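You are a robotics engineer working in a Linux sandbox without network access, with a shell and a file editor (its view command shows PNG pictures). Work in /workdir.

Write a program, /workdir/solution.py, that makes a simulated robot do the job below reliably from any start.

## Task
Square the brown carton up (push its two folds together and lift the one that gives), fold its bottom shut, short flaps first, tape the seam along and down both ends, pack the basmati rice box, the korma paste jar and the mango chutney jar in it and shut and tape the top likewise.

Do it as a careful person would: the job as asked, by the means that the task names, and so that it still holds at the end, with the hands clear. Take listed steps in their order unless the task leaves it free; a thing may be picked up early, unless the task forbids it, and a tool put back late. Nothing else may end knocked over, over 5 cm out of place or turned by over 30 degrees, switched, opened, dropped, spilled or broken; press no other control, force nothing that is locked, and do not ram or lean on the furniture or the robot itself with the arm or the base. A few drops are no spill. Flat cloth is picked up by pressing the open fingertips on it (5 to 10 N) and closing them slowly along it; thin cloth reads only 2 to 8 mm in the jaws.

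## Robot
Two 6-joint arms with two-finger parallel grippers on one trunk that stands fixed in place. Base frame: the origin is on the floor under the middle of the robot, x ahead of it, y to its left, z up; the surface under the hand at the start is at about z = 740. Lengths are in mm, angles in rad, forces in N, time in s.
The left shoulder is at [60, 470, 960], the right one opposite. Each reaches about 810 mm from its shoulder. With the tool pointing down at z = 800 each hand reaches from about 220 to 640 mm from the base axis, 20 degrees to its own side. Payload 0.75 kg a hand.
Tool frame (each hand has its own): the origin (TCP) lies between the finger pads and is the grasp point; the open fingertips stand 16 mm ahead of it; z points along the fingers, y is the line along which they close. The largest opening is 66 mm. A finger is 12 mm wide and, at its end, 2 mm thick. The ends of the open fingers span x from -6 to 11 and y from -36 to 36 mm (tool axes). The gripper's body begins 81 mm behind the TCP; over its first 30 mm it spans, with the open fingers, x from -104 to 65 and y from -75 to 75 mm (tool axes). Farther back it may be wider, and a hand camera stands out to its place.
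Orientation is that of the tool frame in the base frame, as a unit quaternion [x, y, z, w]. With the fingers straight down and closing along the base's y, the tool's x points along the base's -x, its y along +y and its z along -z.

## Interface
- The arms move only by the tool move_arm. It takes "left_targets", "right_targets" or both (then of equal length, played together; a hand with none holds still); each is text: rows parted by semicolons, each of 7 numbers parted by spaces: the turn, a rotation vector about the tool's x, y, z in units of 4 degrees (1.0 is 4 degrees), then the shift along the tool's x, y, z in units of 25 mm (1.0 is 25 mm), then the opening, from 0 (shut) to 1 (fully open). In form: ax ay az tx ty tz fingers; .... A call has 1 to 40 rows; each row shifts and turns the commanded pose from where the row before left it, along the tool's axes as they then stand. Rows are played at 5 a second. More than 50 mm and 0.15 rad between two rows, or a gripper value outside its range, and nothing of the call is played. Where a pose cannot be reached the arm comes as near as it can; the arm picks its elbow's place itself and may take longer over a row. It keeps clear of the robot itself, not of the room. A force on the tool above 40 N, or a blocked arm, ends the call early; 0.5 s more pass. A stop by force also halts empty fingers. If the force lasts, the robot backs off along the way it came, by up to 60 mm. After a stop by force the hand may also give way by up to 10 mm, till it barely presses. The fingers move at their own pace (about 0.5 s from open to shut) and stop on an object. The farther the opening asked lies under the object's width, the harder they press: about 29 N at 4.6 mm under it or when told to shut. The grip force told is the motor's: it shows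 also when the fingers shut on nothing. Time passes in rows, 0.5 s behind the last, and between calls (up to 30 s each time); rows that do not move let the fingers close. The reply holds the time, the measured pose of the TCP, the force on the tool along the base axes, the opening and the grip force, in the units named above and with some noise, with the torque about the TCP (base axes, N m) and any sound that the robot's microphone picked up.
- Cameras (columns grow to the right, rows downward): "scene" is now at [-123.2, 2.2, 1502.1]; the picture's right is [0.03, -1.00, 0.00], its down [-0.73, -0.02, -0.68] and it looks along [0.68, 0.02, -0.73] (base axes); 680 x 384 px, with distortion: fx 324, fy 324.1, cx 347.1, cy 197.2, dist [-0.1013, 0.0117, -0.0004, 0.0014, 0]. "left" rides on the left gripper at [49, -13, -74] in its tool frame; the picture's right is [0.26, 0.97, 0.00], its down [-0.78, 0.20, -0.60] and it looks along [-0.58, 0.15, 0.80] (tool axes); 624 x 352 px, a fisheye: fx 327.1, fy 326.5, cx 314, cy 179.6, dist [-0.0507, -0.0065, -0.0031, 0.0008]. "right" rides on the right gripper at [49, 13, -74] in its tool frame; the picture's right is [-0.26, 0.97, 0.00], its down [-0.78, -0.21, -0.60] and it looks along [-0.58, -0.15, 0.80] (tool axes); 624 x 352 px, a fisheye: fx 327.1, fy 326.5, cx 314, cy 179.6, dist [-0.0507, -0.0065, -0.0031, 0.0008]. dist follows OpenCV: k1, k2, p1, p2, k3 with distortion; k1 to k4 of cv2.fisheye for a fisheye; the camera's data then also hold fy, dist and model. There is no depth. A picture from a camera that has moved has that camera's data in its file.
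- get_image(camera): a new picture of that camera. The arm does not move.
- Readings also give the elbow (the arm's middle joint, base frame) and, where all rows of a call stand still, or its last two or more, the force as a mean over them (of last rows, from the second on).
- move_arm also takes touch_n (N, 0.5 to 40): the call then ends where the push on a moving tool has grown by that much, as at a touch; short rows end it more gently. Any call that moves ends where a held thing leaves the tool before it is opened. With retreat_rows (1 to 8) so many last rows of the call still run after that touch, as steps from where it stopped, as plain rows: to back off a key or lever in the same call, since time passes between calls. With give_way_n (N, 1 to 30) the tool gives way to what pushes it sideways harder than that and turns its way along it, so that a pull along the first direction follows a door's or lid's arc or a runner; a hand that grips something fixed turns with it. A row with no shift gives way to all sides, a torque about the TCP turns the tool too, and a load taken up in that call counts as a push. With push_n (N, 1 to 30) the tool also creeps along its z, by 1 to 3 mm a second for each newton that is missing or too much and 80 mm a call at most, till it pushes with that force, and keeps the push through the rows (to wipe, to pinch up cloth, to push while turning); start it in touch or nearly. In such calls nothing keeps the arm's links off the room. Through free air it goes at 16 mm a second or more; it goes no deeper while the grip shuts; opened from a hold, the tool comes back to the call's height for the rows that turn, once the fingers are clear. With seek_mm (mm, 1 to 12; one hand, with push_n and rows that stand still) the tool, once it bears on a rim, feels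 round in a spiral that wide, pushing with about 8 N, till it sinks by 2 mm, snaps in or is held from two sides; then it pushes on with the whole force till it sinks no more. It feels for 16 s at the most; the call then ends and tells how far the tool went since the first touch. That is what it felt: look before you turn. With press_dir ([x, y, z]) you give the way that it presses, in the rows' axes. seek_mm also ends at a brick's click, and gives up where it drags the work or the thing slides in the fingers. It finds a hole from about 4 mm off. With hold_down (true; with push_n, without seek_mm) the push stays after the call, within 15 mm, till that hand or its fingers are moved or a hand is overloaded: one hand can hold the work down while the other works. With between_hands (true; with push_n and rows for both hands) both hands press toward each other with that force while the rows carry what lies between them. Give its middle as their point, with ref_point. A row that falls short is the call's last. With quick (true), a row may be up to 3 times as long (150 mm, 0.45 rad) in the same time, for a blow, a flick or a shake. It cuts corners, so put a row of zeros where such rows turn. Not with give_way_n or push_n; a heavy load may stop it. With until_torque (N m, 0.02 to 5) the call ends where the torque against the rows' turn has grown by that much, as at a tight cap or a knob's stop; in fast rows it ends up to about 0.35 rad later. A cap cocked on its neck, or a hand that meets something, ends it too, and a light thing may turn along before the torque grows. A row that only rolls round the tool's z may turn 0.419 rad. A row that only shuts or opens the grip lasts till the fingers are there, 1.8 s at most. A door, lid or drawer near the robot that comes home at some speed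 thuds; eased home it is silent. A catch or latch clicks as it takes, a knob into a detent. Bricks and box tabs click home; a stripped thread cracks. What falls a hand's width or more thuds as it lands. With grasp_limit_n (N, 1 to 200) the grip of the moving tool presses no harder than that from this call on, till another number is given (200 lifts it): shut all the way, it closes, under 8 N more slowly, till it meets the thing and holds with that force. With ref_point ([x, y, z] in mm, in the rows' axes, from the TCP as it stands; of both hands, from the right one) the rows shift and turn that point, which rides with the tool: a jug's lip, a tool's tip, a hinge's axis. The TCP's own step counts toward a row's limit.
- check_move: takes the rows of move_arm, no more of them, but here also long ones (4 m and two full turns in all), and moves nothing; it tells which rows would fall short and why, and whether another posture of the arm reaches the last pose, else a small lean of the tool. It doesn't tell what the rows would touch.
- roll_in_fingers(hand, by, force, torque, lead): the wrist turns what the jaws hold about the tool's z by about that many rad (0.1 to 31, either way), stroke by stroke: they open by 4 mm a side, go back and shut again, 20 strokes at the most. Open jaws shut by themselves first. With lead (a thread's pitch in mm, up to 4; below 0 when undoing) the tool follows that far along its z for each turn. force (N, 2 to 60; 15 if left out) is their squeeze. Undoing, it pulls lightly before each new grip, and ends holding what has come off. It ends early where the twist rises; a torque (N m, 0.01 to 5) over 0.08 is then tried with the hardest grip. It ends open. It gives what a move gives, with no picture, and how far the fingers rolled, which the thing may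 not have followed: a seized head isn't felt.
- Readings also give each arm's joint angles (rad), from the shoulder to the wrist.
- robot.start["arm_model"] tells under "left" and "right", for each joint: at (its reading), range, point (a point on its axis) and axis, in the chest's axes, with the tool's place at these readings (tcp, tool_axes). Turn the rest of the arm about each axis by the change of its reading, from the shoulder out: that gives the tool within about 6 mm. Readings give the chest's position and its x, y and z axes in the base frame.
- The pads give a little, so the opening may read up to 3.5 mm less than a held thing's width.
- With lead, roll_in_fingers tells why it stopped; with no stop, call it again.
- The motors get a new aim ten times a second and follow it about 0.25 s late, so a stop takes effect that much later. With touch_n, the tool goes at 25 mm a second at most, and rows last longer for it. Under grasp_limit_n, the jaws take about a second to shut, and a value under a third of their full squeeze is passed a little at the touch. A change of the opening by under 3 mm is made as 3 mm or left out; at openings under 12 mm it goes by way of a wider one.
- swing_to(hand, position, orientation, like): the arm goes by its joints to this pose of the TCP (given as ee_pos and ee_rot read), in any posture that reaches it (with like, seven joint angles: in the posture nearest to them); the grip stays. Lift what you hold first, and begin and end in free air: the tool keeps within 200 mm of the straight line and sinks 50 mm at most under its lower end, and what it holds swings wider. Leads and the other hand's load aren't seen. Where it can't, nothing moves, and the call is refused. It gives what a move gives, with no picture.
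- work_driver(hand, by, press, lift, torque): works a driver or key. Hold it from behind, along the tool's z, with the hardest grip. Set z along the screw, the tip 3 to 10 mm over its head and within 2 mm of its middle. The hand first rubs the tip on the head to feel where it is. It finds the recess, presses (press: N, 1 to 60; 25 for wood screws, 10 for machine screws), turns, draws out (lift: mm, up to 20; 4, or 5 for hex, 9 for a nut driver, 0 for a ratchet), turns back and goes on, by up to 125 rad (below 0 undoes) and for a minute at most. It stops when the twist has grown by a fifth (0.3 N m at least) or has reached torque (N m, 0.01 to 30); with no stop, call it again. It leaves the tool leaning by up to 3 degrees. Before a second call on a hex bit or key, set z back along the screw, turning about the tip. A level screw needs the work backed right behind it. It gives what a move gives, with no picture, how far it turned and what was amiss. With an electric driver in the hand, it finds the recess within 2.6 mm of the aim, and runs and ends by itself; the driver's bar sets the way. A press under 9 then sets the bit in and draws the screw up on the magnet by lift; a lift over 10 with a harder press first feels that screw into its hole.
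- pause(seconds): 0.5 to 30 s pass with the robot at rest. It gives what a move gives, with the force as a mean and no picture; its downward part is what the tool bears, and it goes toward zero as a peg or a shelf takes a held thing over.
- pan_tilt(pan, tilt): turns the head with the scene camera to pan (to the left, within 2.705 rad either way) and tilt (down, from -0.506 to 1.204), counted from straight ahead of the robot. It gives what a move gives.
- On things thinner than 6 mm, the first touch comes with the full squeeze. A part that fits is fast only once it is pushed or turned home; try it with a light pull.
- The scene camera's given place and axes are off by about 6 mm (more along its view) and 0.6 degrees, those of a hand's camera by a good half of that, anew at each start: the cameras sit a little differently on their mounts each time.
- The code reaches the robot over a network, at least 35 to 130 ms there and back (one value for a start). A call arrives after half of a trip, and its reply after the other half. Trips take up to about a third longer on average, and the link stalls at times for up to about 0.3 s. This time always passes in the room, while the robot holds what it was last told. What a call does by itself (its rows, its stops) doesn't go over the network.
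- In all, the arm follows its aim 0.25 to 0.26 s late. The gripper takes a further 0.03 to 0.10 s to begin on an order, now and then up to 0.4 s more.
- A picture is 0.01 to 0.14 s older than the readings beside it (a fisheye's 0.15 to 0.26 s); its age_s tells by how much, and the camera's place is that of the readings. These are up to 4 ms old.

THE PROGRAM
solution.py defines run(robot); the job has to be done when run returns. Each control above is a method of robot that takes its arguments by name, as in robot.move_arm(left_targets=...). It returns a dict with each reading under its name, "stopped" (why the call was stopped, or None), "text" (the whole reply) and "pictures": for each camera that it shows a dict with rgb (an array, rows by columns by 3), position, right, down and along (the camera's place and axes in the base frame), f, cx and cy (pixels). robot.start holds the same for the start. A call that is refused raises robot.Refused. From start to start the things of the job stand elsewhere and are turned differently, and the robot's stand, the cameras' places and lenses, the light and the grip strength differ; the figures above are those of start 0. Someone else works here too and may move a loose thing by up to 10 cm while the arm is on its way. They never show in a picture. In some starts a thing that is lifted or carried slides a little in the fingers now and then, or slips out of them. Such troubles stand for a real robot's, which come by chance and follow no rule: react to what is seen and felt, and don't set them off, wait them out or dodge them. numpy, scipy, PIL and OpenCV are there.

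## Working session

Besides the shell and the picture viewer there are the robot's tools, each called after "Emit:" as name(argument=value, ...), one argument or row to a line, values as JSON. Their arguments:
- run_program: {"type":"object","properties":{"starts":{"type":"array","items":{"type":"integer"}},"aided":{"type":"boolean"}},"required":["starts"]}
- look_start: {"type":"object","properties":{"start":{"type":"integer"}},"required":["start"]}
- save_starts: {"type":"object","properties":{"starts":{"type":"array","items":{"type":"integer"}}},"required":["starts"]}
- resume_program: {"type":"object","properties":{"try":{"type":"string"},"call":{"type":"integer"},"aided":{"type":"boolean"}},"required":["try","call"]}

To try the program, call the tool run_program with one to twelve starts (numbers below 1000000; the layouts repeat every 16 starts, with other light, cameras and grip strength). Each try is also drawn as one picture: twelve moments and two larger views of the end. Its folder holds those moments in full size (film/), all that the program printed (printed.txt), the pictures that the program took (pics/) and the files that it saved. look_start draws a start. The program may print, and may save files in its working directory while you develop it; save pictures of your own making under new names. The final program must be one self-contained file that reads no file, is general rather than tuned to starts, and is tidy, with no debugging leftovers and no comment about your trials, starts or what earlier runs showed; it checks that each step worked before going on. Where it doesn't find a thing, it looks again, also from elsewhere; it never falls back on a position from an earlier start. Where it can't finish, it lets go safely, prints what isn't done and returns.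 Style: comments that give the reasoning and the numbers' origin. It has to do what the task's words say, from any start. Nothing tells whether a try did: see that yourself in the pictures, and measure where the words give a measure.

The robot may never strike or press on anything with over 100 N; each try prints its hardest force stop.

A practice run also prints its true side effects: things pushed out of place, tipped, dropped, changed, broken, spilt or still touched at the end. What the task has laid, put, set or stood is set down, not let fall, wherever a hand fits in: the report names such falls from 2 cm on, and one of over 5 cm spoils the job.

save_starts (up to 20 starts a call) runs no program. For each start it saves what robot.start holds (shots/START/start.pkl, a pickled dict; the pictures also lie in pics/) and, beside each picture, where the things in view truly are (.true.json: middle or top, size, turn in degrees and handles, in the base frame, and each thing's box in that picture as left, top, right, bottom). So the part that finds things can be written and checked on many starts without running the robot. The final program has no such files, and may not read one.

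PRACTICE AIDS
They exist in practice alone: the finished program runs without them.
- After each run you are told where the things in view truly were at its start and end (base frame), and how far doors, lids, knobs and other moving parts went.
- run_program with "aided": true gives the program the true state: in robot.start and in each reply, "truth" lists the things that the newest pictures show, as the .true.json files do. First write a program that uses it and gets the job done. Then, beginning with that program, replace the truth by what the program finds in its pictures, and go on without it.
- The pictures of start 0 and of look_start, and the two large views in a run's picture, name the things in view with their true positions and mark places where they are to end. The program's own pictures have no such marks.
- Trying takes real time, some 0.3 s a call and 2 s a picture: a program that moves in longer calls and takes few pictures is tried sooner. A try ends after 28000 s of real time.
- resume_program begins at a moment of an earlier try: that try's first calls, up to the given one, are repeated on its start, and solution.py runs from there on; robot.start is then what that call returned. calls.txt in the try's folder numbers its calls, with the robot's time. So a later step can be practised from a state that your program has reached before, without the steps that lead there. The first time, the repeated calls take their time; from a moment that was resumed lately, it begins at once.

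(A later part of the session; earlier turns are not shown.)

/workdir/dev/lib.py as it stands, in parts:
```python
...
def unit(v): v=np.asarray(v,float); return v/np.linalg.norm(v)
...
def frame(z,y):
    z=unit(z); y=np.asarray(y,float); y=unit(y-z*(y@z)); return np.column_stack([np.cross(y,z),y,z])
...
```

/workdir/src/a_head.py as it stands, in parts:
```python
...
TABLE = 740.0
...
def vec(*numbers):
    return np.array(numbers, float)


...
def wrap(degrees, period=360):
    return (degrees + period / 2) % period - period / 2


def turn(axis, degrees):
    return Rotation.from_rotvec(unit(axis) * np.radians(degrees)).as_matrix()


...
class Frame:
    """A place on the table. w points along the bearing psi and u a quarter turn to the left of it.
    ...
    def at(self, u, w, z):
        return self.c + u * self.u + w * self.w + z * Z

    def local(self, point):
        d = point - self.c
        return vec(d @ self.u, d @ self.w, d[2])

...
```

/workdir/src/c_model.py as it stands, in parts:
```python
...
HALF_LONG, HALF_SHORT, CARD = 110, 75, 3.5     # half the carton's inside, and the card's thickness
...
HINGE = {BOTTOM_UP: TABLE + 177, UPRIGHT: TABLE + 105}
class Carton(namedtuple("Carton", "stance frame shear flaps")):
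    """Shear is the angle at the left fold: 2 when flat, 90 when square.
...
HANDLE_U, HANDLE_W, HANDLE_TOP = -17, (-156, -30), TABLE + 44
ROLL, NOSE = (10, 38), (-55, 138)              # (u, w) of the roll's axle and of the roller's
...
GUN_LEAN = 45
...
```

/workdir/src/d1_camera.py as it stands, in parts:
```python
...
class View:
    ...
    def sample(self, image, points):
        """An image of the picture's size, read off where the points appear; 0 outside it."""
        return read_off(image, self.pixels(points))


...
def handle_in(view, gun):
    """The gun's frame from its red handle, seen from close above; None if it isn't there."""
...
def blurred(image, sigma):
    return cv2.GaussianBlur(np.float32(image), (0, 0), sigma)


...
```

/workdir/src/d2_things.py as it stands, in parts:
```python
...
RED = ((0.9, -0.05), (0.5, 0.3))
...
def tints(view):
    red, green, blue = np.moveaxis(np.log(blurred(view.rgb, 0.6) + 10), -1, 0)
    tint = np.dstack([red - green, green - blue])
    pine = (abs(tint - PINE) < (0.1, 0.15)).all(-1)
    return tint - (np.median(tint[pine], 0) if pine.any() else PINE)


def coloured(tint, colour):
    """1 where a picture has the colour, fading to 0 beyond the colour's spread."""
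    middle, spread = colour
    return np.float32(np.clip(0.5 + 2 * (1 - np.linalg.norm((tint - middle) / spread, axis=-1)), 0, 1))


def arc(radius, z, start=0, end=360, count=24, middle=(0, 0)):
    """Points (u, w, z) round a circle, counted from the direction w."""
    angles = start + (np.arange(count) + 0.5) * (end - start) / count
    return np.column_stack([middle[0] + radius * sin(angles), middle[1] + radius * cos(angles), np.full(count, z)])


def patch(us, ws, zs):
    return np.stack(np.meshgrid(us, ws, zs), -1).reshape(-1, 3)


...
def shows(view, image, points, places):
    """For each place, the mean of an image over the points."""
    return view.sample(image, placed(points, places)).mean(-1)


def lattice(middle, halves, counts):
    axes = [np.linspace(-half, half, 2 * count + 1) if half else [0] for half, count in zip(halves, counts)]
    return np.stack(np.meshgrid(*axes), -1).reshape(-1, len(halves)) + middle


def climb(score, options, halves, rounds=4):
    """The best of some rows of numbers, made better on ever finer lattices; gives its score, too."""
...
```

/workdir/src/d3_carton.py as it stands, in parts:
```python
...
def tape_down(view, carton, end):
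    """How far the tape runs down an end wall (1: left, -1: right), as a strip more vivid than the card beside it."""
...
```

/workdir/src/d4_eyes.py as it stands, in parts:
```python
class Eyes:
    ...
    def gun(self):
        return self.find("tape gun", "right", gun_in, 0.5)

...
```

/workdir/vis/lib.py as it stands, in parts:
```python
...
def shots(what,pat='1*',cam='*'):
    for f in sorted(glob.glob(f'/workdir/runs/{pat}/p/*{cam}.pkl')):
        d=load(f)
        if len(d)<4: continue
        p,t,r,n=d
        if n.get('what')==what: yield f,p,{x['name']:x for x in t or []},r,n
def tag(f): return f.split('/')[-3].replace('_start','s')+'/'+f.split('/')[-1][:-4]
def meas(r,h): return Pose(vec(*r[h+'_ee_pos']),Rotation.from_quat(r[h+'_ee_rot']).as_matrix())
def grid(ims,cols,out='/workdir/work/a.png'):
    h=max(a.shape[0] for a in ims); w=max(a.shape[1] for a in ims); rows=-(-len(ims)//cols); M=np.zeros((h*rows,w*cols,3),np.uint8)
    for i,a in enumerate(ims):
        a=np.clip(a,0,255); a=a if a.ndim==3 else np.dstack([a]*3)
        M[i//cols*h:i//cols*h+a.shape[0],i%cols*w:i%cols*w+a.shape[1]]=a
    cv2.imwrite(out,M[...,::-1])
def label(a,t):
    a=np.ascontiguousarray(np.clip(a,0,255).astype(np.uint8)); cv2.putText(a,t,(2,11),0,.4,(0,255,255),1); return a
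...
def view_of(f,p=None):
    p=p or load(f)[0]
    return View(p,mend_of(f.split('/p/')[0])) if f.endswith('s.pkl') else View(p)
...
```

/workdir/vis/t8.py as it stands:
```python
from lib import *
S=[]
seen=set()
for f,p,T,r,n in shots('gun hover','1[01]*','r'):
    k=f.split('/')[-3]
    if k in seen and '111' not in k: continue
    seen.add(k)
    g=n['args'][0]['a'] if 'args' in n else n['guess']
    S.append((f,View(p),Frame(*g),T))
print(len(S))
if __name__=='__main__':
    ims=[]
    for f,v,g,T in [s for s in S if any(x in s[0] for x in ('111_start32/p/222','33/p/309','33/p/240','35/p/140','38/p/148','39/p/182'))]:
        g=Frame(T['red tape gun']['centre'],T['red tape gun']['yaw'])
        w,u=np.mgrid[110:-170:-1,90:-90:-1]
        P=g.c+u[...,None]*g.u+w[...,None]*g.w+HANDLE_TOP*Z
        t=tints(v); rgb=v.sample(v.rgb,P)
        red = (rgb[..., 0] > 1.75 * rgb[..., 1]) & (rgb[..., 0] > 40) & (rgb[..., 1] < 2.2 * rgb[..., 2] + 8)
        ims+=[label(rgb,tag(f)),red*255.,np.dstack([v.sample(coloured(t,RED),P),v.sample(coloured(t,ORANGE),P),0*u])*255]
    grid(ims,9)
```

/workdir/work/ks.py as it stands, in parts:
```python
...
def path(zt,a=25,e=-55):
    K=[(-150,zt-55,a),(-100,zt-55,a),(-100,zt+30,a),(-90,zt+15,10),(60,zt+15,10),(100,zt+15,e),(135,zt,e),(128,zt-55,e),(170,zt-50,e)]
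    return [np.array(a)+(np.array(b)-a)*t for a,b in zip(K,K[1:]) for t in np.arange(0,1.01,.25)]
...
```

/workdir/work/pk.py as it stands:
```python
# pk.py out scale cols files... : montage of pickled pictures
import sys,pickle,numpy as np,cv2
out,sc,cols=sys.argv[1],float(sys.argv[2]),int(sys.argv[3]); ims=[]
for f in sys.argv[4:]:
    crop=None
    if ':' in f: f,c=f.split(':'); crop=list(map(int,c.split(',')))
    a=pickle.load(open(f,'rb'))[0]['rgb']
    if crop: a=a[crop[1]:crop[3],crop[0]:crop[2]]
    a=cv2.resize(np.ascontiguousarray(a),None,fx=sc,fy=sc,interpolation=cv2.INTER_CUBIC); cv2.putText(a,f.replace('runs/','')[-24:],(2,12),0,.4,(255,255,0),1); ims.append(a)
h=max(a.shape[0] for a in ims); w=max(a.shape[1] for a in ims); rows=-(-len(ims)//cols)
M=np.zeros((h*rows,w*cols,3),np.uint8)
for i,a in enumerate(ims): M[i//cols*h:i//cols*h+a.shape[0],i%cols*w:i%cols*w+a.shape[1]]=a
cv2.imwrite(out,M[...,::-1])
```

View /workdir/work/a.png

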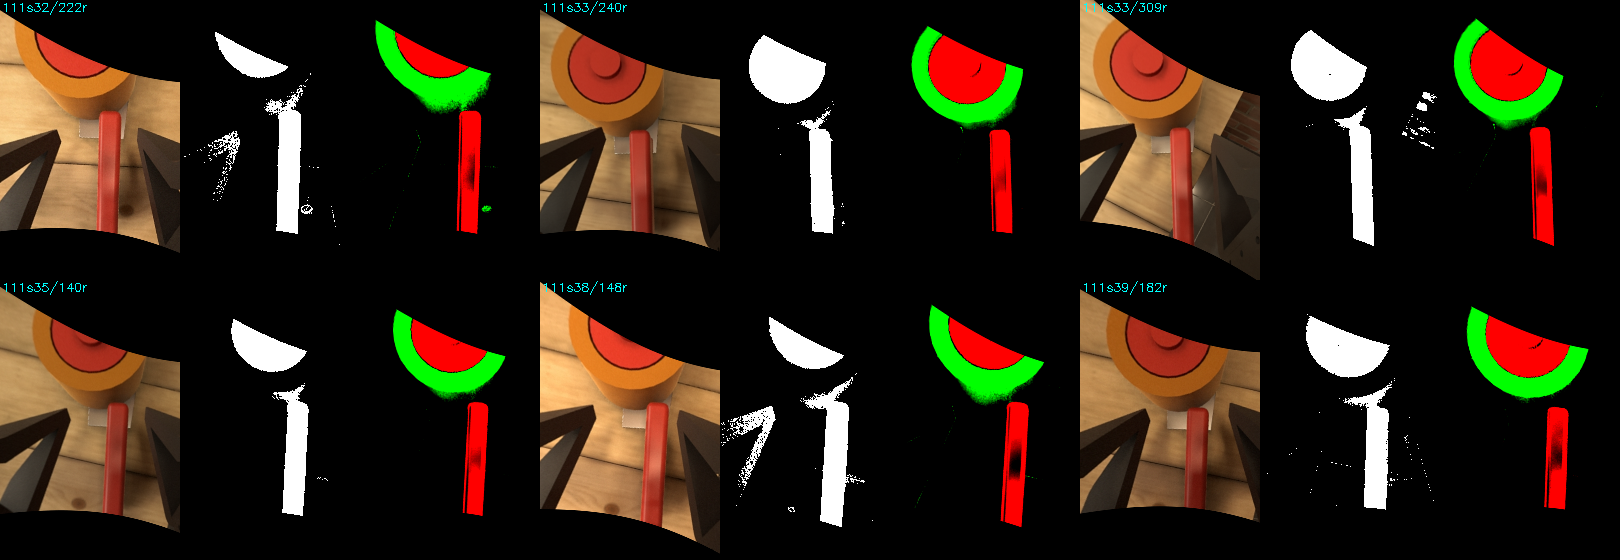

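```bash
cd /workdir && cat > vis/t9.py <<'EOF'
from t8 import *
def handle2(view, gun, R=38, H=55, half=10, W=-30, roll=ROLL):
    red = blurred(coloured(tints(view), RED), 2)
    def edge(more):
        return np.vstack([patch(HANDLE_U + vec(-1, 1) * (half + more), np.linspace(-110, W - 6, 12), HANDLE_TOP - 3),
                          patch(HANDLE_U + np.linspace(-6, 6, 10), W + more, HANDLE_TOP - 3),
                          arc(R + more, TABLE + H, 110, 250, 14, roll)])
    inner, outer = edge(-2), edge(2)
    def score(places): return shows(view, red, inner, places) - shows(view, red, outer, places)
    fit, (x, y, psi, rise) = climb(score, lattice((*gun.c[:2], gun.psi, 0), (40, 40, 15, 12), (13, 13, 5, 1)), (3, 3, 2, 8))
    return fit, Frame((x, y), psi), rise
if __name__=='__main__':
  for kw in (dict(),dict(R=36),dict(R=40),dict(H=58),dict(half=11),dict(W=-28),dict(W=-32),dict(roll=(12,38)),dict(roll=(8,38))):
    r=np.array([(lambda a:(a[0],a[2]))(handle2(v,g,**kw)) for f,v,g,T in S[::2]]); print(kw,r.mean(0).round(3).tolist(),r.std(0).round(2).tolist())
  for f,v,g,T in S:
    t=Frame(T['red tape gun']['centre'],T['red tape gun']['yaw']); t0=time.time(); s,a,rise=handle2(v,g); o=handle_in(v,g)
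    G=lambda q:t.local(q.at(-17,-47,0))[:2]-(-17,-47)
    print(tag(f),f'{s:.2f}',G(a),f'{wrap(a.psi-t.psi):.1f} rise {rise:.1f} | old',G(o) if o else None,f'{time.time()-t0:.1f}')
EOF
cd vis && python3 t9.py
```

```text
22
{} [0.675, 10.318] [0.02, 3.89]
{'R': 36} [0.676, 10.636] [0.02, 3.76]
{'R': 40} [0.683, 9.955] [0.02, 4.06]
{'H': 58} [0.669, 10.0] [0.02, 3.71]
{'half': 11} [0.69, 0.773] [0.02, 4.08]
{'W': -28} [0.686, 10.591] [0.02, 3.69]
{'W': -32} [0.671, 9.818] [0.02, 3.94]
{'roll': (12, 38)} [0.676, 9.727] [0.02, 5.14]
{'roll': (8, 38)} [0.679, 10.545] [0.02, 4.07]
105s3/142r 0.71 [-12.3  11.4] -3.5 rise 12.0 | old [-12.8  15. ] 0.1
110s20/165r 0.68 [5.8 4.6] 3.1 rise 5.0 | old [ 8.4 13.1] 0.1
110s28/141r 0.68 [4.9 4.5] 1.1 rise 5.0 | old [5.3 5. ] 0.1
111s32/222r 0.67 [-2.8 23.1] -1.2 rise 15.5 | old [-0.2 42.7] 0.2
111s32/240r 0.62 [-3.  15.5] -2.9 rise 12.5 | old [-0.1 41. ] 0.1
111s32/258r 0.63 [-3.7 16.7] -2.6 rise 12.0 | old [-1.7 40.3] 0.1
111s33/240r 0.68 [6.5 9.2] 0.5 rise 6.5 | old [ 7.3 10.9] 0.1
111s33/309r 0.67 [6.7 2.9] 0.9 rise 1.5 | old [ 9.2 21.5] 0.1
111s33/328r 0.67 [ 6.3 10.5] 1.8 rise 7.0 | old [ 8.6 21.8] 0.1
111s33/529r 0.68 [ 6.1 10.7] 0.5 rise 4.5 | old [ 6.4 11.8] 0.1
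111s33/613r 0.68 [ 5.7 10.8] 0.5 rise 4.0 | old [ 6. 12.] 0.2
111s35/140r 0.66 [-10.   14.9] -2.9 rise 10.0 | old [-10.1  17.7] 0.1
111s35/224r 0.65 [-10.4  14.5] -2.8 rise 11.5 | old [-10.4  17.6] 0.1
111s35/277r 0.66 [-10.4  13.9] -3.0 rise 11.0 | old [-10.3  16.6] 0.2
111s35/340r 0.66 [-10.1  13.3] -3.2 rise 12.0 | old [-10.   17.2] 0.2
111s38/148r 0.68 [-9.2  3.9] -4.5 rise 11.5 | old [-9.5 11.9] 0.2
111s38/184r 0.71 [-8.6 10.3] -3.5 rise 16.0 | old [-9.8  8.4] 0.2
111s38/220r 0.69 [-8.8 13.5] -2.6 rise 14.5 | old [-9.2 16.6] 0.2
111s38/303r 0.66 [-9.6  4.6] -4.4 rise 11.5 | old [-9.3 15.7] 0.2
111s39/182r 0.72 [-10.1   1.3] -2.8 rise 8.5 | old [-10.   12.7] 0.2
111s39/272r 0.70 [-10.9   8.3] -2.4 rise 15.5 | old [-9.8 13.2] 0.2
111s39/325r 0.72 [-10.6   0.5] -2.6 rise 9.0 | old [-10.3  12.7] 0.2
```

```bash
cd /workdir && cat > vis/t9.py <<'EOF'
from t8 import *
for f,v,gun,T in S:
    red = blurred(coloured(tints(v), RED), 1.5); t=Frame(T['red tape gun']['centre'],T['red tape gun']['yaw'])
    def edge(more): return np.vstack([patch(HANDLE_U + vec(-1, 1) * (11 + more), np.linspace(-110, -36, 12), HANDLE_TOP - 3), patch(HANDLE_U + np.linspace(-6, 6, 12), -30 + more, HANDLE_TOP - 3)])
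    sc=lambda P:shows(v,red,edge(-1.5),P)-shows(v,red,edge(1.5),P)
    s,(x,y,psi,rise)=climb(sc,lattice((*gun.c[:2], gun.psi, 0), (40, 40, 15, 0), (20, 20, 7, 0)), (2, 2, 2, 6)); a=Frame((x,y),psi)
    best=[]
    for R in np.arange(32,46,1.):
        sc=lambda P:shows(v,red,arc(R-1,TABLE+55,100,260,20,ROLL),P)-shows(v,red,arc(R+1,TABLE+55,100,260,20,ROLL),P)
        q,b=climb(sc,lattice((x,y,psi,rise),(20,20,0,0),(10,10,0,0)),(2,2,0,0),2); best.append((q,R,a.local(Frame(b,psi).at(*ROLL,0))[:2]))
    print(tag(f),f'{s:.2f}',t.local(a.at(-17,-47,0))[:2]-(-17,-47),f'{wrap(a.psi-t.psi):.1f} rise {rise:.1f}',max(best,key=lambda b:b[0]))
EOF
cd vis && python3 t9.py | sed 's/np.float..//g; s/array//'
```

```text
22
105s3/142r 0.95 [-12.9  15.6] -3.3 rise 0.8 ((0.71957964), (38.0), ([10.5, 29.5]))
110s20/165r 0.90 [7.7 9. ] 3.4 rise -8.2 ((0.7563671), (36.0), ([ 9.5, 26. ]))
110s28/141r 0.90 [6.8 7.8] 2.3 rise -4.9 ((0.77762866), (36.0), ([ 9.8, 27.2]))
111s32/222r 0.92 [-2.3 28.9] -1.3 rise 4.5 ((0.52899283), (40.0), ([ 8.5, 32. ]))
111s32/240r 0.92 [-1.8 30.3] -1.5 rise 4.1 ((0.5278941), (40.0), ([ 9.1, 32. ]))
111s32/258r 0.92 [-3.1 30.6] -1.4 rise 4.9 ((0.5180094), (39.0), ([ 9.6, 31. ]))
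111s33/240r 0.92 [ 8.8 13.2] 1.5 rise -3.8 ((0.7591324), (37.0), ([ 9.6, 27.2]))
111s33/309r 0.93 [ 7.5 17.1] 1.8 rise -6.0 ((0.74849564), (37.0), ([ 9.9, 27.5]))
111s33/328r 0.93 [ 7.  16.2] 1.8 rise -5.6 ((0.7496604), (37.0), ([10.1, 27. ]))
111s33/529r 0.91 [ 8.3 14.6] 1.4 rise -5.2 ((0.7530166), (37.0), ([10.2, 27.8]))
111s33/613r 0.92 [ 7.7 14.5] 1.4 rise -5.2 ((0.74715054), (37.0), ([10.2, 27.8]))
111s35/140r 0.91 [-9.4 21.2] -2.8 rise -4.1 ((0.66534746), (38.0), ([ 9.6, 29.4]))
111s35/224r 0.90 [-9.6 21.5] -2.7 rise -4.5 ((0.6684395), (38.0), ([ 9.5, 29.9]))
111s35/277r 0.90 [-9.7 20.7] -2.9 rise -4.5 ((0.6635387), (38.0), ([ 9.6, 29.9]))
111s35/340r 0.90 [-9.2 20.9] -2.9 rise -5.2 ((0.659067), (39.0), ([ 9.6, 30.9]))
111s38/148r 0.94 [-9.6 18.4] -3.0 rise 2.6 ((0.5918706), (40.0), ([ 8.7, 32.3]))
111s38/184r 0.95 [-10.3  16.9] -3.5 rise 2.2 ((0.5563861), (39.0), ([ 9.1, 31.4]))
111s38/220r 0.94 [-9.2 18.5] -2.9 rise 3.8 ((0.6059399), (39.0), ([ 9.1, 30.9]))
111s38/303r 0.94 [-9.1 19. ] -2.8 rise 3.4 ((0.59373623), (39.0), ([ 8.6, 31. ]))
111s39/182r 0.95 [-9.9 14.4] -2.2 rise -0.8 ((0.74952614), (39.0), ([11.5, 31.1]))
111s39/272r 0.95 [-9.7 14.3] -2.0 rise -0.8 ((0.7404976), (39.0), ([11.2, 30.6]))
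111s39/325r 0.95 [-10.2  13.9] -1.9 rise -0.4 ((0.7357853), (39.0), ([11.2, 30.6]))
```

```bash
cd /workdir && for s in 32 33 34 35 36 38 39; do echo $s; grep -A40 '^== [0-9]* fold_short_bottom' runs/111_start$s/log.txt | grep -m2 -B1 ' carton [0-9]' | grep -v score | cut -c1-120; done; ./sl 36 6 7 111 | grep -v score
```

```text
32
   [203] carton 1.3s: bottom up [338.2 -44.2] psi 58.2 sh 90 flaps [92 92  0  0  0  0  0  0] | err [ 2.4 -1. ] 1.3 true 
33
   [210] carton 1.3s: bottom up [333.5 -43.6] psi 66.6 sh 90 flaps [84 84  0  0  0  0  0  0] | err [4.2 0.5] 0.6 true  s
34
   [195] carton 1.3s: bottom up [334.2 -52.2] psi 62.0 sh 90 flaps [84 84  0  0  0  0  0  0] | err [ 5.1 -3.1] 0.7 true 
--
   [204] carton 0.8s: bottom up [ 308.8 -111.4] psi 82.6 sh 90 flaps [84 84 32  0  0  0  0  0] | err [ 9.6 -1.2] 1.5 tru
35
   [111] carton 1.2s: bottom up [340.8 -38.4] psi 62.2 sh 90 flaps [84 84  0  0  0  0  0  0] | err [1.3 0.9] 0.1 true  s
--
   [120] carton 0.7s: bottom up [341.4 -36.5] psi 64.0 sh 90 flaps [90 90 48 48  0  0  0  0] | err [0.5 0.2] -1.1 true  
36
   [137] carton 1.0s: bottom up [335.8 -52. ] psi 59.5 sh 90 flaps [88 84  0  0  0  0  0  0] | err [-0.8  0. ] -0.3 true
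--
   [146] carton 0.8s: bottom up [ 306.  -110.6] psi 76.4 sh 90 flaps [88 84 36  0  0  0  0  0] | err [ 4.2 -1.7] -0.7 tr
38
   [129] carton 1.3s: bottom up [340.6 -43.3] psi 60.8 sh 86 flaps [92 92  0  0  0  0  0  0] | err [ 3.7 -0.9] 0.8 true 
39
   [163] carton 1.4s: bottom up [341.9 -45.1] psi 60.8 sh 90 flaps [96 92  0  0  0  0  0  0] | err [1.5 1.8] 0.9 true  s
== 6 fold_short_bottom @111 t=176 real 281
 [113] l [278 161 1017] e[-3 4 -9] F[-6 7 -3] w52.4 | r [262 -239 1022] e[-1 -3 -4] F[-4 -5 -3] w52.4 | (336,-41) -2 lw=44
 [114] l [344 68 1014] e[-1 1 -12] F[-8 14 -5] w52.4 | r [334 -155 1020] e[-1 -3 -6] F[-6 -8 -4] w52.4 | (336,-41) -2 lw=44
 [115] carton_by_hands 0.6s: bottom up [339.2 -44.1] psi -1.3 sh 43 flaps [0 0 0 0 0 0 0 0] | err [-3. 3.7] 0.4 true sh 44 [0 0 0 -1 -1 1 1 0] tilt 0
 [116] l [344 67 972] e[-1 0 -9] F[4 -4 4] w52.4 | r [335 -153 979] e[1 -1 -2] F[1 0 4] w52.4 | (336,-41) -2 lw=44
 [117] l [342 66 972] e[-3 -2 -9] F[-2 1 0] w2.4 | r [334 -152 978] e[0 0 -2] F[1 2 4] w2.4 | (336,-40) -2 lw=44
 [118] l [343 56 971] e[-9 -4 -10] F[-8 7 2] w3.1 | r [356 -164 978] e[4 -4 -3] F[-4 -6 1] w3.1 | (347,-52) 2 ftf=-2 lbf=3 lw=135 rbf=-2
 [119] l [300 48 972] e[6 2 -9] F[7 -9 9] w2.4 | r [400 -152 978] e[0 -4 -3] F[-8 -9 2] w2.4 | (348,-50) 25 lbf=2 lw=119 rbf=-2
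 [120] l [249 8 972] e[0 1 -9] F[-5 14 -3] w2.4 | r [439 -115 978] e[3 -5 -3] F[-9 -10 0] w2.4 | (343,-53) 56 btf=2 rbf=-2
 [121] carton_by_hands 0.4s: bottom up [340.1 -52.6] psi 56.0 sh 87 flaps [0 0 0 0 0 0 0 0] | err [2.1 -1.2] 0.0 true sh 90 [2 -2 0 -1 -1 0 -1 2] tilt 0
 [122] l [245 5 972] e[-3 1 -9] F[-5 11 -1] w2.4 | r [441 -111 978] e[2 -4 -3] F[-11 -11 2] w2.4 | (342,-53) 59 btf=2 lw=92 rbf=-2
 [123] carton_by_hands 0.4s: bottom up [340.1 -52.6] psi 59.1 sh 91 flaps [0 0 0 0 0 0 0 0] | err [1.2 -0.7] 0.6 true sh 92 [1 -2 0 -1 -1 0 -1 2] tilt 0
 [124] l [247 3 972] e[-8 -3 6] F[1 -4 20] w2.7 | r [441 -111 978] e[10 -12 -3] F[-1 -5 4] w2.4 | (342,-53) 59 lbf=3 lw=92 rbf=-2
 [125] r [400 -66 962] e[9 -8 -8] F[-2 -6 1] w45.9 | (341,-55) 59 lbf=2 lw=92 rbf=58
 [126] l [245 1 961] e[0 0 -6] F[0 -2 5] w39.4 | (337,-53) 59 rbf=58
 [127] l [245 2 1026] e[0 1 -10] F[-6 15 -6] w39.4 | (337,-53) 59 rbf=58
 [128] l [167 134 1028] e[0 -2 -9] F[1 -9 3] | (337,-53) 59 rbf=58
 [129] l [197 31 988] e[-3 0 -4] F[-1 -1 5] | (337,-53) 59 rbf=58
 [130] l [271 -18 959] e[-16 -3 -9] F[-7 9 3] | (342,-60) 61 lbf=56 lw=86 rbf=60
 [131] l [284 -26 922] e[-6 -3 -2] F[-2 -2 7] | r [385 -79 906] e[-6 4 -15] F[11 13 2] | (342,-60) 61 lbf=104 lw=88 rbf=106
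 [132] l [272 5 886] e[33 2 3] F[19 -23 11] | r [400 -81 875] e[-41 34 -8] F[-19 -1 2] | (338,-45) 59 t1 btf=5 ftf=-2 lbf=150 rbf=147
 [133] l [282 -15 930] e[1 2 -26] F[2 -3 -5] | r [398 -90 932] e[-1 -2 -24] F[3 4 -5] | (335,-52) 60 lbf=94 lw=89 rbf=83
 [134] l [238 81 1023] e[3 -2 -14] F[4 -12 3] | r [328 -169 1026] e[1 1 -12] F[8 7 2] | (335,-52) 60 lbf=86 lw=89 rbf=83
 [135] l [302 470 1057] e[67 387 20] F[9 0 3] | 
 [136] r [303 -469 1056] e[-24 -298 19] F[7 0 2] | 
-- @136
 [137] carton 1.0s: bottom up [335.8 -52. ] psi 59.5 sh 90 flaps [88 84 0 0 0 0 0 0] | err [-0.8 0. ] -0.3 true sh 89 [86 83 -1 -2 -1 0 1 1] tilt 0
== 7 fold_long_bottom @136 t=237 real 403
 [138] l [302 148 1024] e[-3 5 -8] F[-5 6 -3] | r [234 -248 1030] e[0 -2 -2] F[0 -1 4] | (335,-52) 60 lbf=86 lw=89 rbf=83
 [139] l [371 57 988] e[0 2 -3] F[1 -2 4] | r [300 -162 989] e[-1 -2 -1] F[1 0 4] | (335,-52) 60 lbf=86 lw=89 rbf=83
 [140] carton_by_hands 0.4s: bottom up [335.1 -52. ] psi 59.5 sh 90 flaps [88 84 0 0 0 0 0 0] | err [-0.2 -0.4] -0.2 true sh 89 [86 83 -1 -2 -1 0 1 1] tilt 0
 [141] l [326 -22 930] e[1 0 4] F[0 1 11] | r [347 -83 923] e[0 -2 -3] F[1 1 4] | (309,-112) 77 btf=-2 fbf=32 ftf=3 lw=87 rbf=87
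 [142] l [330 -6 980] e[-4 1 -24] F[0 -1 -5] | r [335 -97 986] e[-2 0 -19] F[1 1 -5] | (310,-110) 77 fbf=31 lw=87 rbf=87
 [143] l [279 86 1011] e[-1 -2 -11] F[5 -10 2] | r [273 -184 1014] e[1 1 -8] F[6 6 0] | (310,-110) 77 fbf=31 lw=87 rbf=87
 [144] l [302 468 1056] e[22 380 34] F[7 0 0] | 
 [145] r [302 -468 1056] e[30 -283 34] F[6 0 3] | 
-- @145
 [146] carton 0.8s: bottom up [306. -110.6] psi 76.4 sh 90 flaps [88 84 36 0 0 0 0 0] | err [4.2 -1.7] -0.7 true sh 87 [88 87 31 0 -1 0 1 0] tilt 0
```

```bash
cd /workdir && for d in runs/1{08,09,10,11}_start*; do l=$(grep -A6 '^== [0-9]* fold_long_bottom' $d/log.txt | grep '^  \[' | head -2 | tail -1 | sed 's/.*| //'); m=$(grep -A9 '^== [0-9]* fold_long_bottom' $d/log.txt | grep '^  \[' | head -4 | tail -1| sed 's/.*| //'); [ -n "$l" ] && echo "$(basename $d) $l  -> $m"; done; python3 work/pk.py /tmp/a.png 3 2 runs/111_start36/p/140s.pkl:260,120,470,290 runs/111_start36/p/146s.pkl:260,120,470,290
```

```text
109_start11 (339,-51) 61 t0 lbf=86 lw=90 rbf=82  -> (330,-57) 66 t0 bbf=46 fbf=47 lbf=87 lw=91 rbf=87
109_start13 (337,-47) 56 t0 lbf=86 lw=89 rbf=85  -> (334,-47) 57 t0 bbf=48 fbf=48 lbf=87 lw=90 rbf=87
109_start15 (339,-49) 66 t0 lbf=88 lw=89 rbf=86  -> (339,-49) 66 t0 lbf=88 lw=89 rbf=86
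110_start20 (335,-48) 60 t0 lbf=86 lw=89 rbf=83  -> (324,-59) 62 t0 bbf=48 fbf=48 lw=92
110_start22 (373,-4) 81 t0 lw=87 rbf=92  -> (364,-5) 76 t1 lw=87 rbf=92
110_start23 (375,-10) 81 t0 lw=87 rbf=92  -> (361,-7) 77 t1 lw=87 rbf=92
110_start28 (341,-48) 60 t0 lbf=84 lw=89 rbf=84  -> (334,-54) 61 t0 bbf=48 fbf=48 ftf=2 lbf=88 lw=91 rbf=88
110_start31 (364,-2) 80 t0 btf=2 lbf=64 lw=88 rbf=86  -> (359,-3) 77 t1 lbf=64 lw=87 rbf=86
111_start32 (341,-45) 57 t0 fbf=-3 lw=87 rbf=92  -> (341,-40) 56 t0 bbf=48 fbf=49 lbf=87 lw=89 rbf=87
111_start33 (337,-45) 67 t0 lbf=85 lw=90 rbf=84  -> (336,-48) 70 t0 bbf=48 fbf=48 lbf=87 lw=90 rbf=87
111_start34 (340,-52) 61 t0 lbf=86 lw=91 rbf=82  -> (318,-111) 81 t0 fbf=33 lw=87 rbf=87
111_start35 (341,-39) 63 t0 lbf=86 lw=90 rbf=87  -> (342,-37) 65 t0 bbf=48 fbf=49 ftf=2 lbf=87 lw=91 rbf=88
111_start36 (335,-52) 60 t0 lbf=86 lw=89 rbf=83  -> (310,-110) 77 t0 fbf=31 lw=87 rbf=87
111_start38 (344,-44) 60 t0 lw=87 rbf=94  -> (345,-40) 60 t0 bbf=48 fbf=49 lbf=88 lw=89 rbf=88
111_start39 (342,-47) 60 t0 lbf=94 lw=87 rbf=96  -> (342,-43) 60 t0 bbf=48 fbf=49 ftf=2 lbf=87 lw=89 rbf=87
```

View /tmp/a.png

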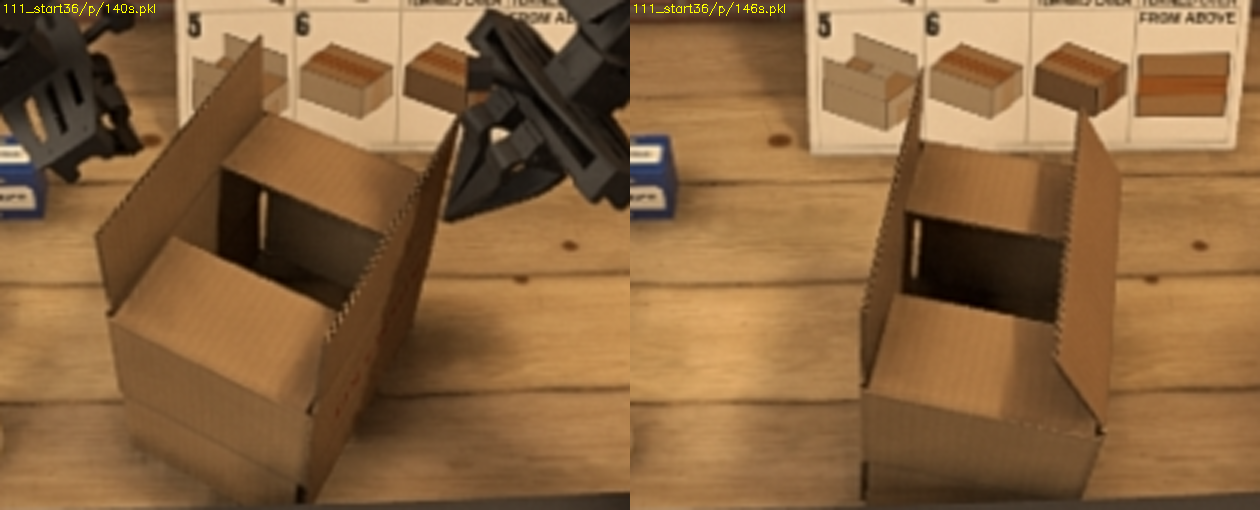

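```bash
cd /workdir && grep -n "tape_on" runs/111_*/log.txt | cut -c1-120; python3 - <<'EOF'
import sys; sys.path.insert(0,'/workdir/vis')
from lib import *
ims=[]
for f,p,T,r,n in shots('tape_on','111*'):
    v=view_of(f,p); a=n['args'][0]['a']; c=Carton(a[0],Frame(*a[1]['a']),a[2],a[3]); end=1 if f.endswith('s.pkl') else -1
    w, depth = np.meshgrid(np.arange(-90, 91, 1.), np.arange(-30, 110, 1.))
    wall = c.frame.at(end * (HALF_LONG + CARD), w[..., None], HINGE[c.stance] - depth[..., None])
    ims+=[label(v.sample(v.rgb,wall),tag(f)+f' {tape_down(v,c,end)}'), v.sample(tints(v),wall).sum(-1)*200+30]
grid(ims,8)
EOF
```

```text
runs/111_start33/log.txt:466:   [394] tape_on 0.1s: (np.float64(1.0), 64, 68)
runs/111_start33/log.txt:703:   [595] tape_on 0.1s: (np.float64(1.0), 68, 16)
runs/111_start33/log.txt:798:   [682] tape_on 0.1s: (np.float64(1.0), 68, 68)
runs/111_start35/log.txt:232:   [208] tape_on 0.1s: (np.float64(1.0), 0, 0)
runs/111_start38/log.txt:327:   [287] tape_on 0.1s: (np.float64(0.9512195121951219), 0, 0)
runs/111_start39/log.txt:289:   [246] tape_on 0.1s: (np.float64(1.0), 0, 52)
runs/111_start39/log.txt:448:   [390] tape_on 0.1s: (np.float64(1.0), 0, 46)
```

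View /workdir/work/a.png

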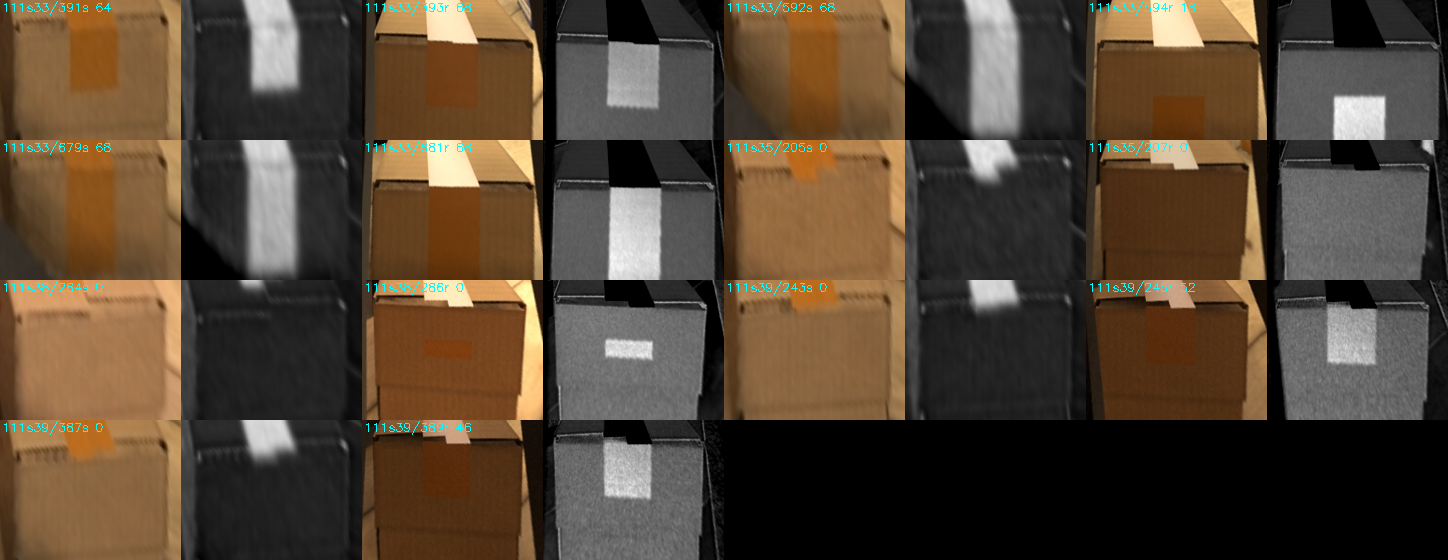

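```bash
cd /workdir && W=150 ./sl 35 7 7 111 | grep -v score | sed 's/ | (.*lw=[0-9]*//; s/flaps \[[^]]*\]//; s/true sh.*//' | sed -n 8,85p
```

```text
 [127] l [181 131 1012] e[-1 -2 -6] F[2 -9 2] | r [381 -200 1006] e[-1 1 -10] F[11 5 1]
 [128] l [299 470 1051] e[117 337 34] F[1 -2 -6] | 
 [129] r [302 -469 1056] e[-80 -268 39] F[7 2 2] | 
 [130] carton 0.6s: bottom up [338.3 -51.4] psi 58.4 sh 90  | err [-1.2 -0.1] 0.3 
 [131] gun 0.1s: [451.7 -477.9] 10 err [-2.3 -6.9] 0
 [132] l [224 95 1011] e[-2 4 -8] F[-1 6 0] w65.7
 [133] l [269 -7 1000] e[-1 3 -8] F[-2 6 0] w65.7
 [134] carton_by_hands 0.3s: bottom up [338.4 -51.1] psi 58.2 sh 90  | err [-1.5 0.1] -0.2 
 [135] l [270 -14 939] e[0 -4 13] F[-2 -1 19] w64.7
 [136] l [271 -15 939] e[0 -5 13] F[0 -5 17] w45.3
 [137] carton_by_hands 0.1s: bottom up [338.4 -50.5] psi 57.1 sh 90  | err [-2.7 1. ] -0.0 
 [138] r [408 -501 966] e[-1 2 -2] F[0 0 3] w59.7
 [139] r [408 -502 826] e[0 1 -2] F[2 0 5] w59.7
 [140] gun_under_hand 0.0s: [474.4 -480.1] 7 err [20.4 -9.1] -3
 [141] r [425 -503 809] e[-5 0 -4] F[-5 0 5] w59.7
 [142] r [431 -503 809] e[-4 -1 -4] F[-6 0 3] w59.7
 [143] r [430 -502 764] e[-5 0 -4] F[-4 1 6] w59.7
 [144] r [430 -502 764] e[-5 0 -4] F[-3 0 5] w22.2
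 [145] r [429 -500 950] e[-6 2 -18] F[2 1 -10] w21.9
 [146] r [545 -250 1070] e[0 -3 -17] F[-13 -2 -7] w21.9
 [147] r [567 -218 1034] e[-2 -4 -17] F[-12 -3 -4] w21.9
 [148] roller 0.2s: [181.2 40.4 -4.6] guess [176. 42. 12.] at [-168.1 -26.2 887.9] true [-171.7 -21.5 881.2]
 [149] r [580 -192 1055] e[-1 -2 -17] F[-16 -5 -8] w21.9
 [150] roller 0.2s: [181.9 42.5 -3.6] guess [181.2 40.4 -4.6] at [-162.6 4.6 910. ] true [-170.5 9.1 901.1]
 [151] r [581 -196 1054] e[1 0 -17] F[4 2 -1] w21.9
 [152] roller 0.2s: [183.2 41.9 -3.6] guess [181.9 42.5 -3.6] at [-166.1 2.4 906.7] true [-172.3 8. 900.7]
 [153] r [566 -191 998] e[1 -2 -33] F[19 4 -4] w21.9
 [154] roller 0.1s: [186.8 38.2 -2.7] guess [183.2 41.9 -3.6] at [-150.3 -5.1 848.5] true [-155.5 -3.9 845.6]
 [155] r [568 -187 1016] e[1 -3 -34] F[2 1 -9] w21.9
 [156] r [530 -167 1020] e[13 -16 -29] F[19 3 -3] w22.1
 [157] r [530 -166 1044] e[13 -15 -36] F[8 0 -10] w22.1
 [158] r [530 -163 1076] e[13 -13 -33] F[5 -2 -9] w22.2
 [159] r [521 -150 1090] e[4 0 -31] F[1 0 -9] w21.9
 [160] r [487 -125 1116] e[6 1 -28] F[12 6 -1] w21.9
 [161] r [486 -126 1105] e[5 1 -30] F[13 7 4] w21.9
 [162] r [492 -136 1104] e[-2 2 8] F[8 6 2] w21.9
 [163] r [445 -109 1103] e[2 -2 7] F[11 6 5] w21.9
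 [164] r [393 -76 1099] e[0 0 4] F[9 6 6] w22.1
 [165] l [269 -5 948] e[-1 5 -23] F[1 0 -6] w43.7
 [166] l [334 30 956] e[-1 2 -9] F[-8 7 -1] w65.7
 [167] l [337 23 936] e[2 -4 12] F[4 -2 15] w65.7
 [168] carton_by_hands 0.1s: bottom up [338.3 -48.9] psi 56.9 sh 90  | err [-1.8 0.3] -0.1 
 [169] roller 0.2s: [179.3 54.4 -9.5] guess [186.8 38.2 -2.7] at [31.6 -2.5 934. ] true [17.8 4.5 934.6]
 [170] r [365 -55 1097] e[0 0 6] F[10 6 6] w22.2
 [171] r [324 -28 1094] e[0 0 5] F[5 4 5] w22.4
 [172] r [320 -30 1107] e[-4 -1 -4] F[-3 -6 -9] w22.0
 [173] r [214 41 1128] e[-5 1 -1] F[-1 -13 -9] w22.0
 [174] r [133 92 1084] e[-7 0 -2] F[4 -16 -7] w22.0
 [175] roller 0.2s: [194.4 51.4 -34.4] guess [192.3 56.4 -19.5] at [117.6 -32.5 934.1] true [142. 13.7 965.8]
 [176] r [130 136 1060] e[-7 1 -2] F[2 -6 -4] w22.0
 [177] roller 0.2s: [194.4 51.4 -34.4] guess [194.4 51.4 -34.4] at [142.4 4.1 910.7] true [167.5 47.6 942.6]
 [178] r [160 118 1042] e[13 -10 -20] F[-4 24 -4] w22.0
 [179] r [163 112 1038] e[-3 -2 11] F[-6 20 0] w22.0
 [180] r [160 111 1034] e[-11 3 11] F[-8 19 4] w21.9
 [181] r [156 112 1028] e[-11 5 9] F[-8 16 8] w22.1
 [182] r [150 112 1020] e[-12 5 7] F[-8 10 9] w22.7
 [183] r [158 117 1001] e[27 -7 -19] F[2 -12 -4] w22.3
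 [184] r [156 119 1004] e[25 -5 -41] F[-2 6 -9] w22.3
 >>[185] heard: snap
 [185] r [156 120 1028] e[24 -4 -42] F[-1 6 -9] w22.3
 [186] r [156 121 1056] e[25 -2 -39] F[-1 11 -6] w22.3
 [187] r [156 123 1078] e[25 -1 -42] F[-2 5 -8] w22.3
 [188] r [155 124 1067] e[23 0 -53] F[-1 1 -1] w22.3 | 
 [189] r [270 -136 1179] e[3 5 -14] F[5 8 2] w22.2
 [190] l [277 120 1008] e[0 -1 -11] F[10 -7 0] w65.7
 [191] l [302 469 1057] e[25 349 38] F[8 -1 2] w65.7 | 
 [192] r [437 -456 978] e[-4 1 -7] F[0 0 0] w21.9 | (337,-48) 57 
 [193] r [427 -500 957] e[-3 2 -7] F[1 0 -1] w21.9 | (337,-49) 57 
 [194] r [424 -501 789] e[-7 1 -5] F[0 2 3] w21.9 | (337,-49) 57 
 [195] r [428 -502 788] e[-9 0 -6] F[-5 1 0] w21.9 | (337,-49) 57 
 [196] r [429 -503 775] e[-8 0 -4] F[-5 0 5] w21.9 | (337,-49) 57 
 [197] r [430 -503 771] e[-8 0 -4] F[-4 0 4] w21.9 | (337,-49) 57 
 [198] r [430 -502 767] e[-7 0 -4] F[-6 0 4] w21.9 | (337,-49) 57 
 [199] r [430 -502 764] e[-7 0 -3] F[-4 0 5] w21.9 | (337,-49) 57 
 [200] r [433 -503 764] e[-4 0 1] F[-7 0 13] w21.9 | (337,-49) 57 
 [201] r [432 -503 761] e[-5 0 -2] F[-5 2 4] w52.9 | (337,-49) 57 
 [202] r [430 -502 903] e[-7 0 -10] F[0 -2 -3] w52.9 | (337,-49) 57 
 [203] r [299 -470 1052] e[-138 32 139] F[1 0 -6] w52.9 | 
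```

```bash
cd /workdir && cat vis/t5.py | head -40; python3 - <<'EOF'
import sys; sys.path.insert(0,'/workdir/vis')
from lib import *
def true_roller(g, axes):
    C = vec(*g['centre']); e = unit(C - g['handles'][0]); up = -(axes @ turn(Y, -GUN_LEAN))[:, 2]
    gz = unit(up - e * (e @ up)); gx = turn(gz, -10.36) @ e
    return C + 138 * gx - 55 * np.cross(gz, gx), gx, C
G=turn(Y,GUN_LEAN); last=None
for f,p,T,r,n in shots('roller','1[01]*'):
    if 'red tape gun' not in T: continue
    m=meas(r,'right'); R,gx,C=true_roller(T['red tape gun'],m.axes); k=f.split('/')[-3]; i=int(f[-8:-5])
    stage='far' if m.p[0]>500 else 'top' if m.p[0]>300 else 'near'
    if last and (k,stage)==last[:2] and i-last[2]<5: last=(k,stage,i); continue
    if stage=='far': print(); print(tag(f).ljust(12),end='')
    last=(k,stage,i); d=G@m.axes.T@gx
    print(stage,np.round(G@m.axes.T@(R-m.p)).astype(int),f'<{np.degrees(np.arctan2(d[1],d[0])):.0f},{np.degrees(np.arcsin(d[2])):.0f}>',end=' ')
EOF
```

```text
exec(open('/workdir/vis/lib.py').read())
GL=45; ims=[]
for f,p,T,r,n in shots('roller','*','s'):
    if 'red tape gun' not in T: continue
    v=view_of(f,p); m=meas(r,'right'); G=m.axes@turn(Y,-GL)
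    g=T['red tape gun']; C=vec(*g['centre']); e=unit(C-g['handles'][0]); up=-G[:,2]; gz=unit(up-e*(e@up)); gx=turn(gz,-10.36)@e; true=C+138*gx-55*np.cross(gz,gx)
    guess=m.p+G@vec(178,42,10); axes=np.column_stack([-G[:,1],G[:,0],-G[:,2]])
    fit,q=roller_in(v,axes,guess,12); F=Frame((342,-52),58); ray=unit(true-v.eye); err=q-true
    print(tag(f)[1:],f'{fit:.1f}',int(F.local(true)[0]),np.int32(F.local(F.c+err)),end=' | ' if len(ims)%4<3 else '\n')
    im=cv2.resize(p['rgb'],None,fx=2,fy=2,interpolation=cv2.INTER_CUBIC)
    for body in (np.vstack([arc(54,z,middle=ROLL) for z in (-24,24)]),patch(HANDLE_U+vec(-11,11),HANDLE_W,(-16,16))):
        A=np.column_stack([np.cross(gz,gx),gx,gz])
        for x in v.pixels(rim(v,C+body@A.T)[0])[::200]: cv2.circle(im,tuple(np.int32((x+.5)*2)),1,(0,255,0),-1)
    cv2.circle(im,tuple(np.int32((v.pixels(q)+.5)*2)),3,(0,0,255),-1); cv2.circle(im,tuple(np.int32((v.pixels(true)+.5)*2)),2,(0,255,0),-1)
    ims.append(label(crop(im,v.pixels(C)*2,260,280),tag(f)))
grid([ims[i] for i in (0,3,4,5,12,17,18,22,23,24,37,38)],6,'/workdir/work/b.png')

print(next(shots('gun','110*','s'))[2]['red tape gun'])

102s2/383s  far [179  37  13] <1,6> top [183  39   5] <2,3> near [205  41  -9] <2,-1> 
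105s3/148s  far [209  33  11] <-2,5> top [202  37  17] <-1,6> near [178  39  23] <1,9> 
110s20/172s far [166  44  24] <2,10> top [168  50  21] <5,9> near [183  49  10] <4,5> 
110s20/368s far [166  43   7] <2,5> top [168  50   6] <5,4> near [182  55  -6] <6,1> 
110s28/148s far [178  44  20] <2,9> top [179  49  17] <3,7> near [186  50  11] <3,6> 
111s33/248s far [170  40  17] <1,8> top [171  48  15] <3,7> near [175  52  11] <4,6> 
111s33/336s far [178  38  25] <0,10> top [183  46  13] <3,6> near [187  49   8] <3,5> 
111s33/537s far [171  38  16] <0,8> top [167  58  13] <7,7> near [174  60   8] <7,5> 
111s33/621s far [170  37  13] <-0,7> top [167  57  11] <7,6> near [172  61   6] <7,5> 
111s35/148s far [186  34   0] <-2,3> top [176  41  -2] <-1,2> near [155  38  10] <1,7> 
111s35/232s far [186  33   0] <-2,3> 
111s35/285s far [186  34   0] <-2,2> 
111s35/348s far [186  32  -2] <-3,2> 
111s38/156s far [190  30  -1] <-3,2> 
111s38/192s far [194  29  -1] <-4,2> 
111s38/228s far [186  31  -6] <-3,1> top [179  33   2] <-4,3> near [157  32   5] <-2,5> 
111s38/310s far [192  32  -2] <-3,2> 
111s39/189s far [191  31  24] <-3,8> top [187  34  26] <-2,9> near [181  37  31] <-0,10> 
111s39/279s far [188  33   6] <-2,4> 
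111s39/332s far [188  33   3] <-2,3> top [184  36   6] <-2,4> near [168  38   8] <0,5> 
```

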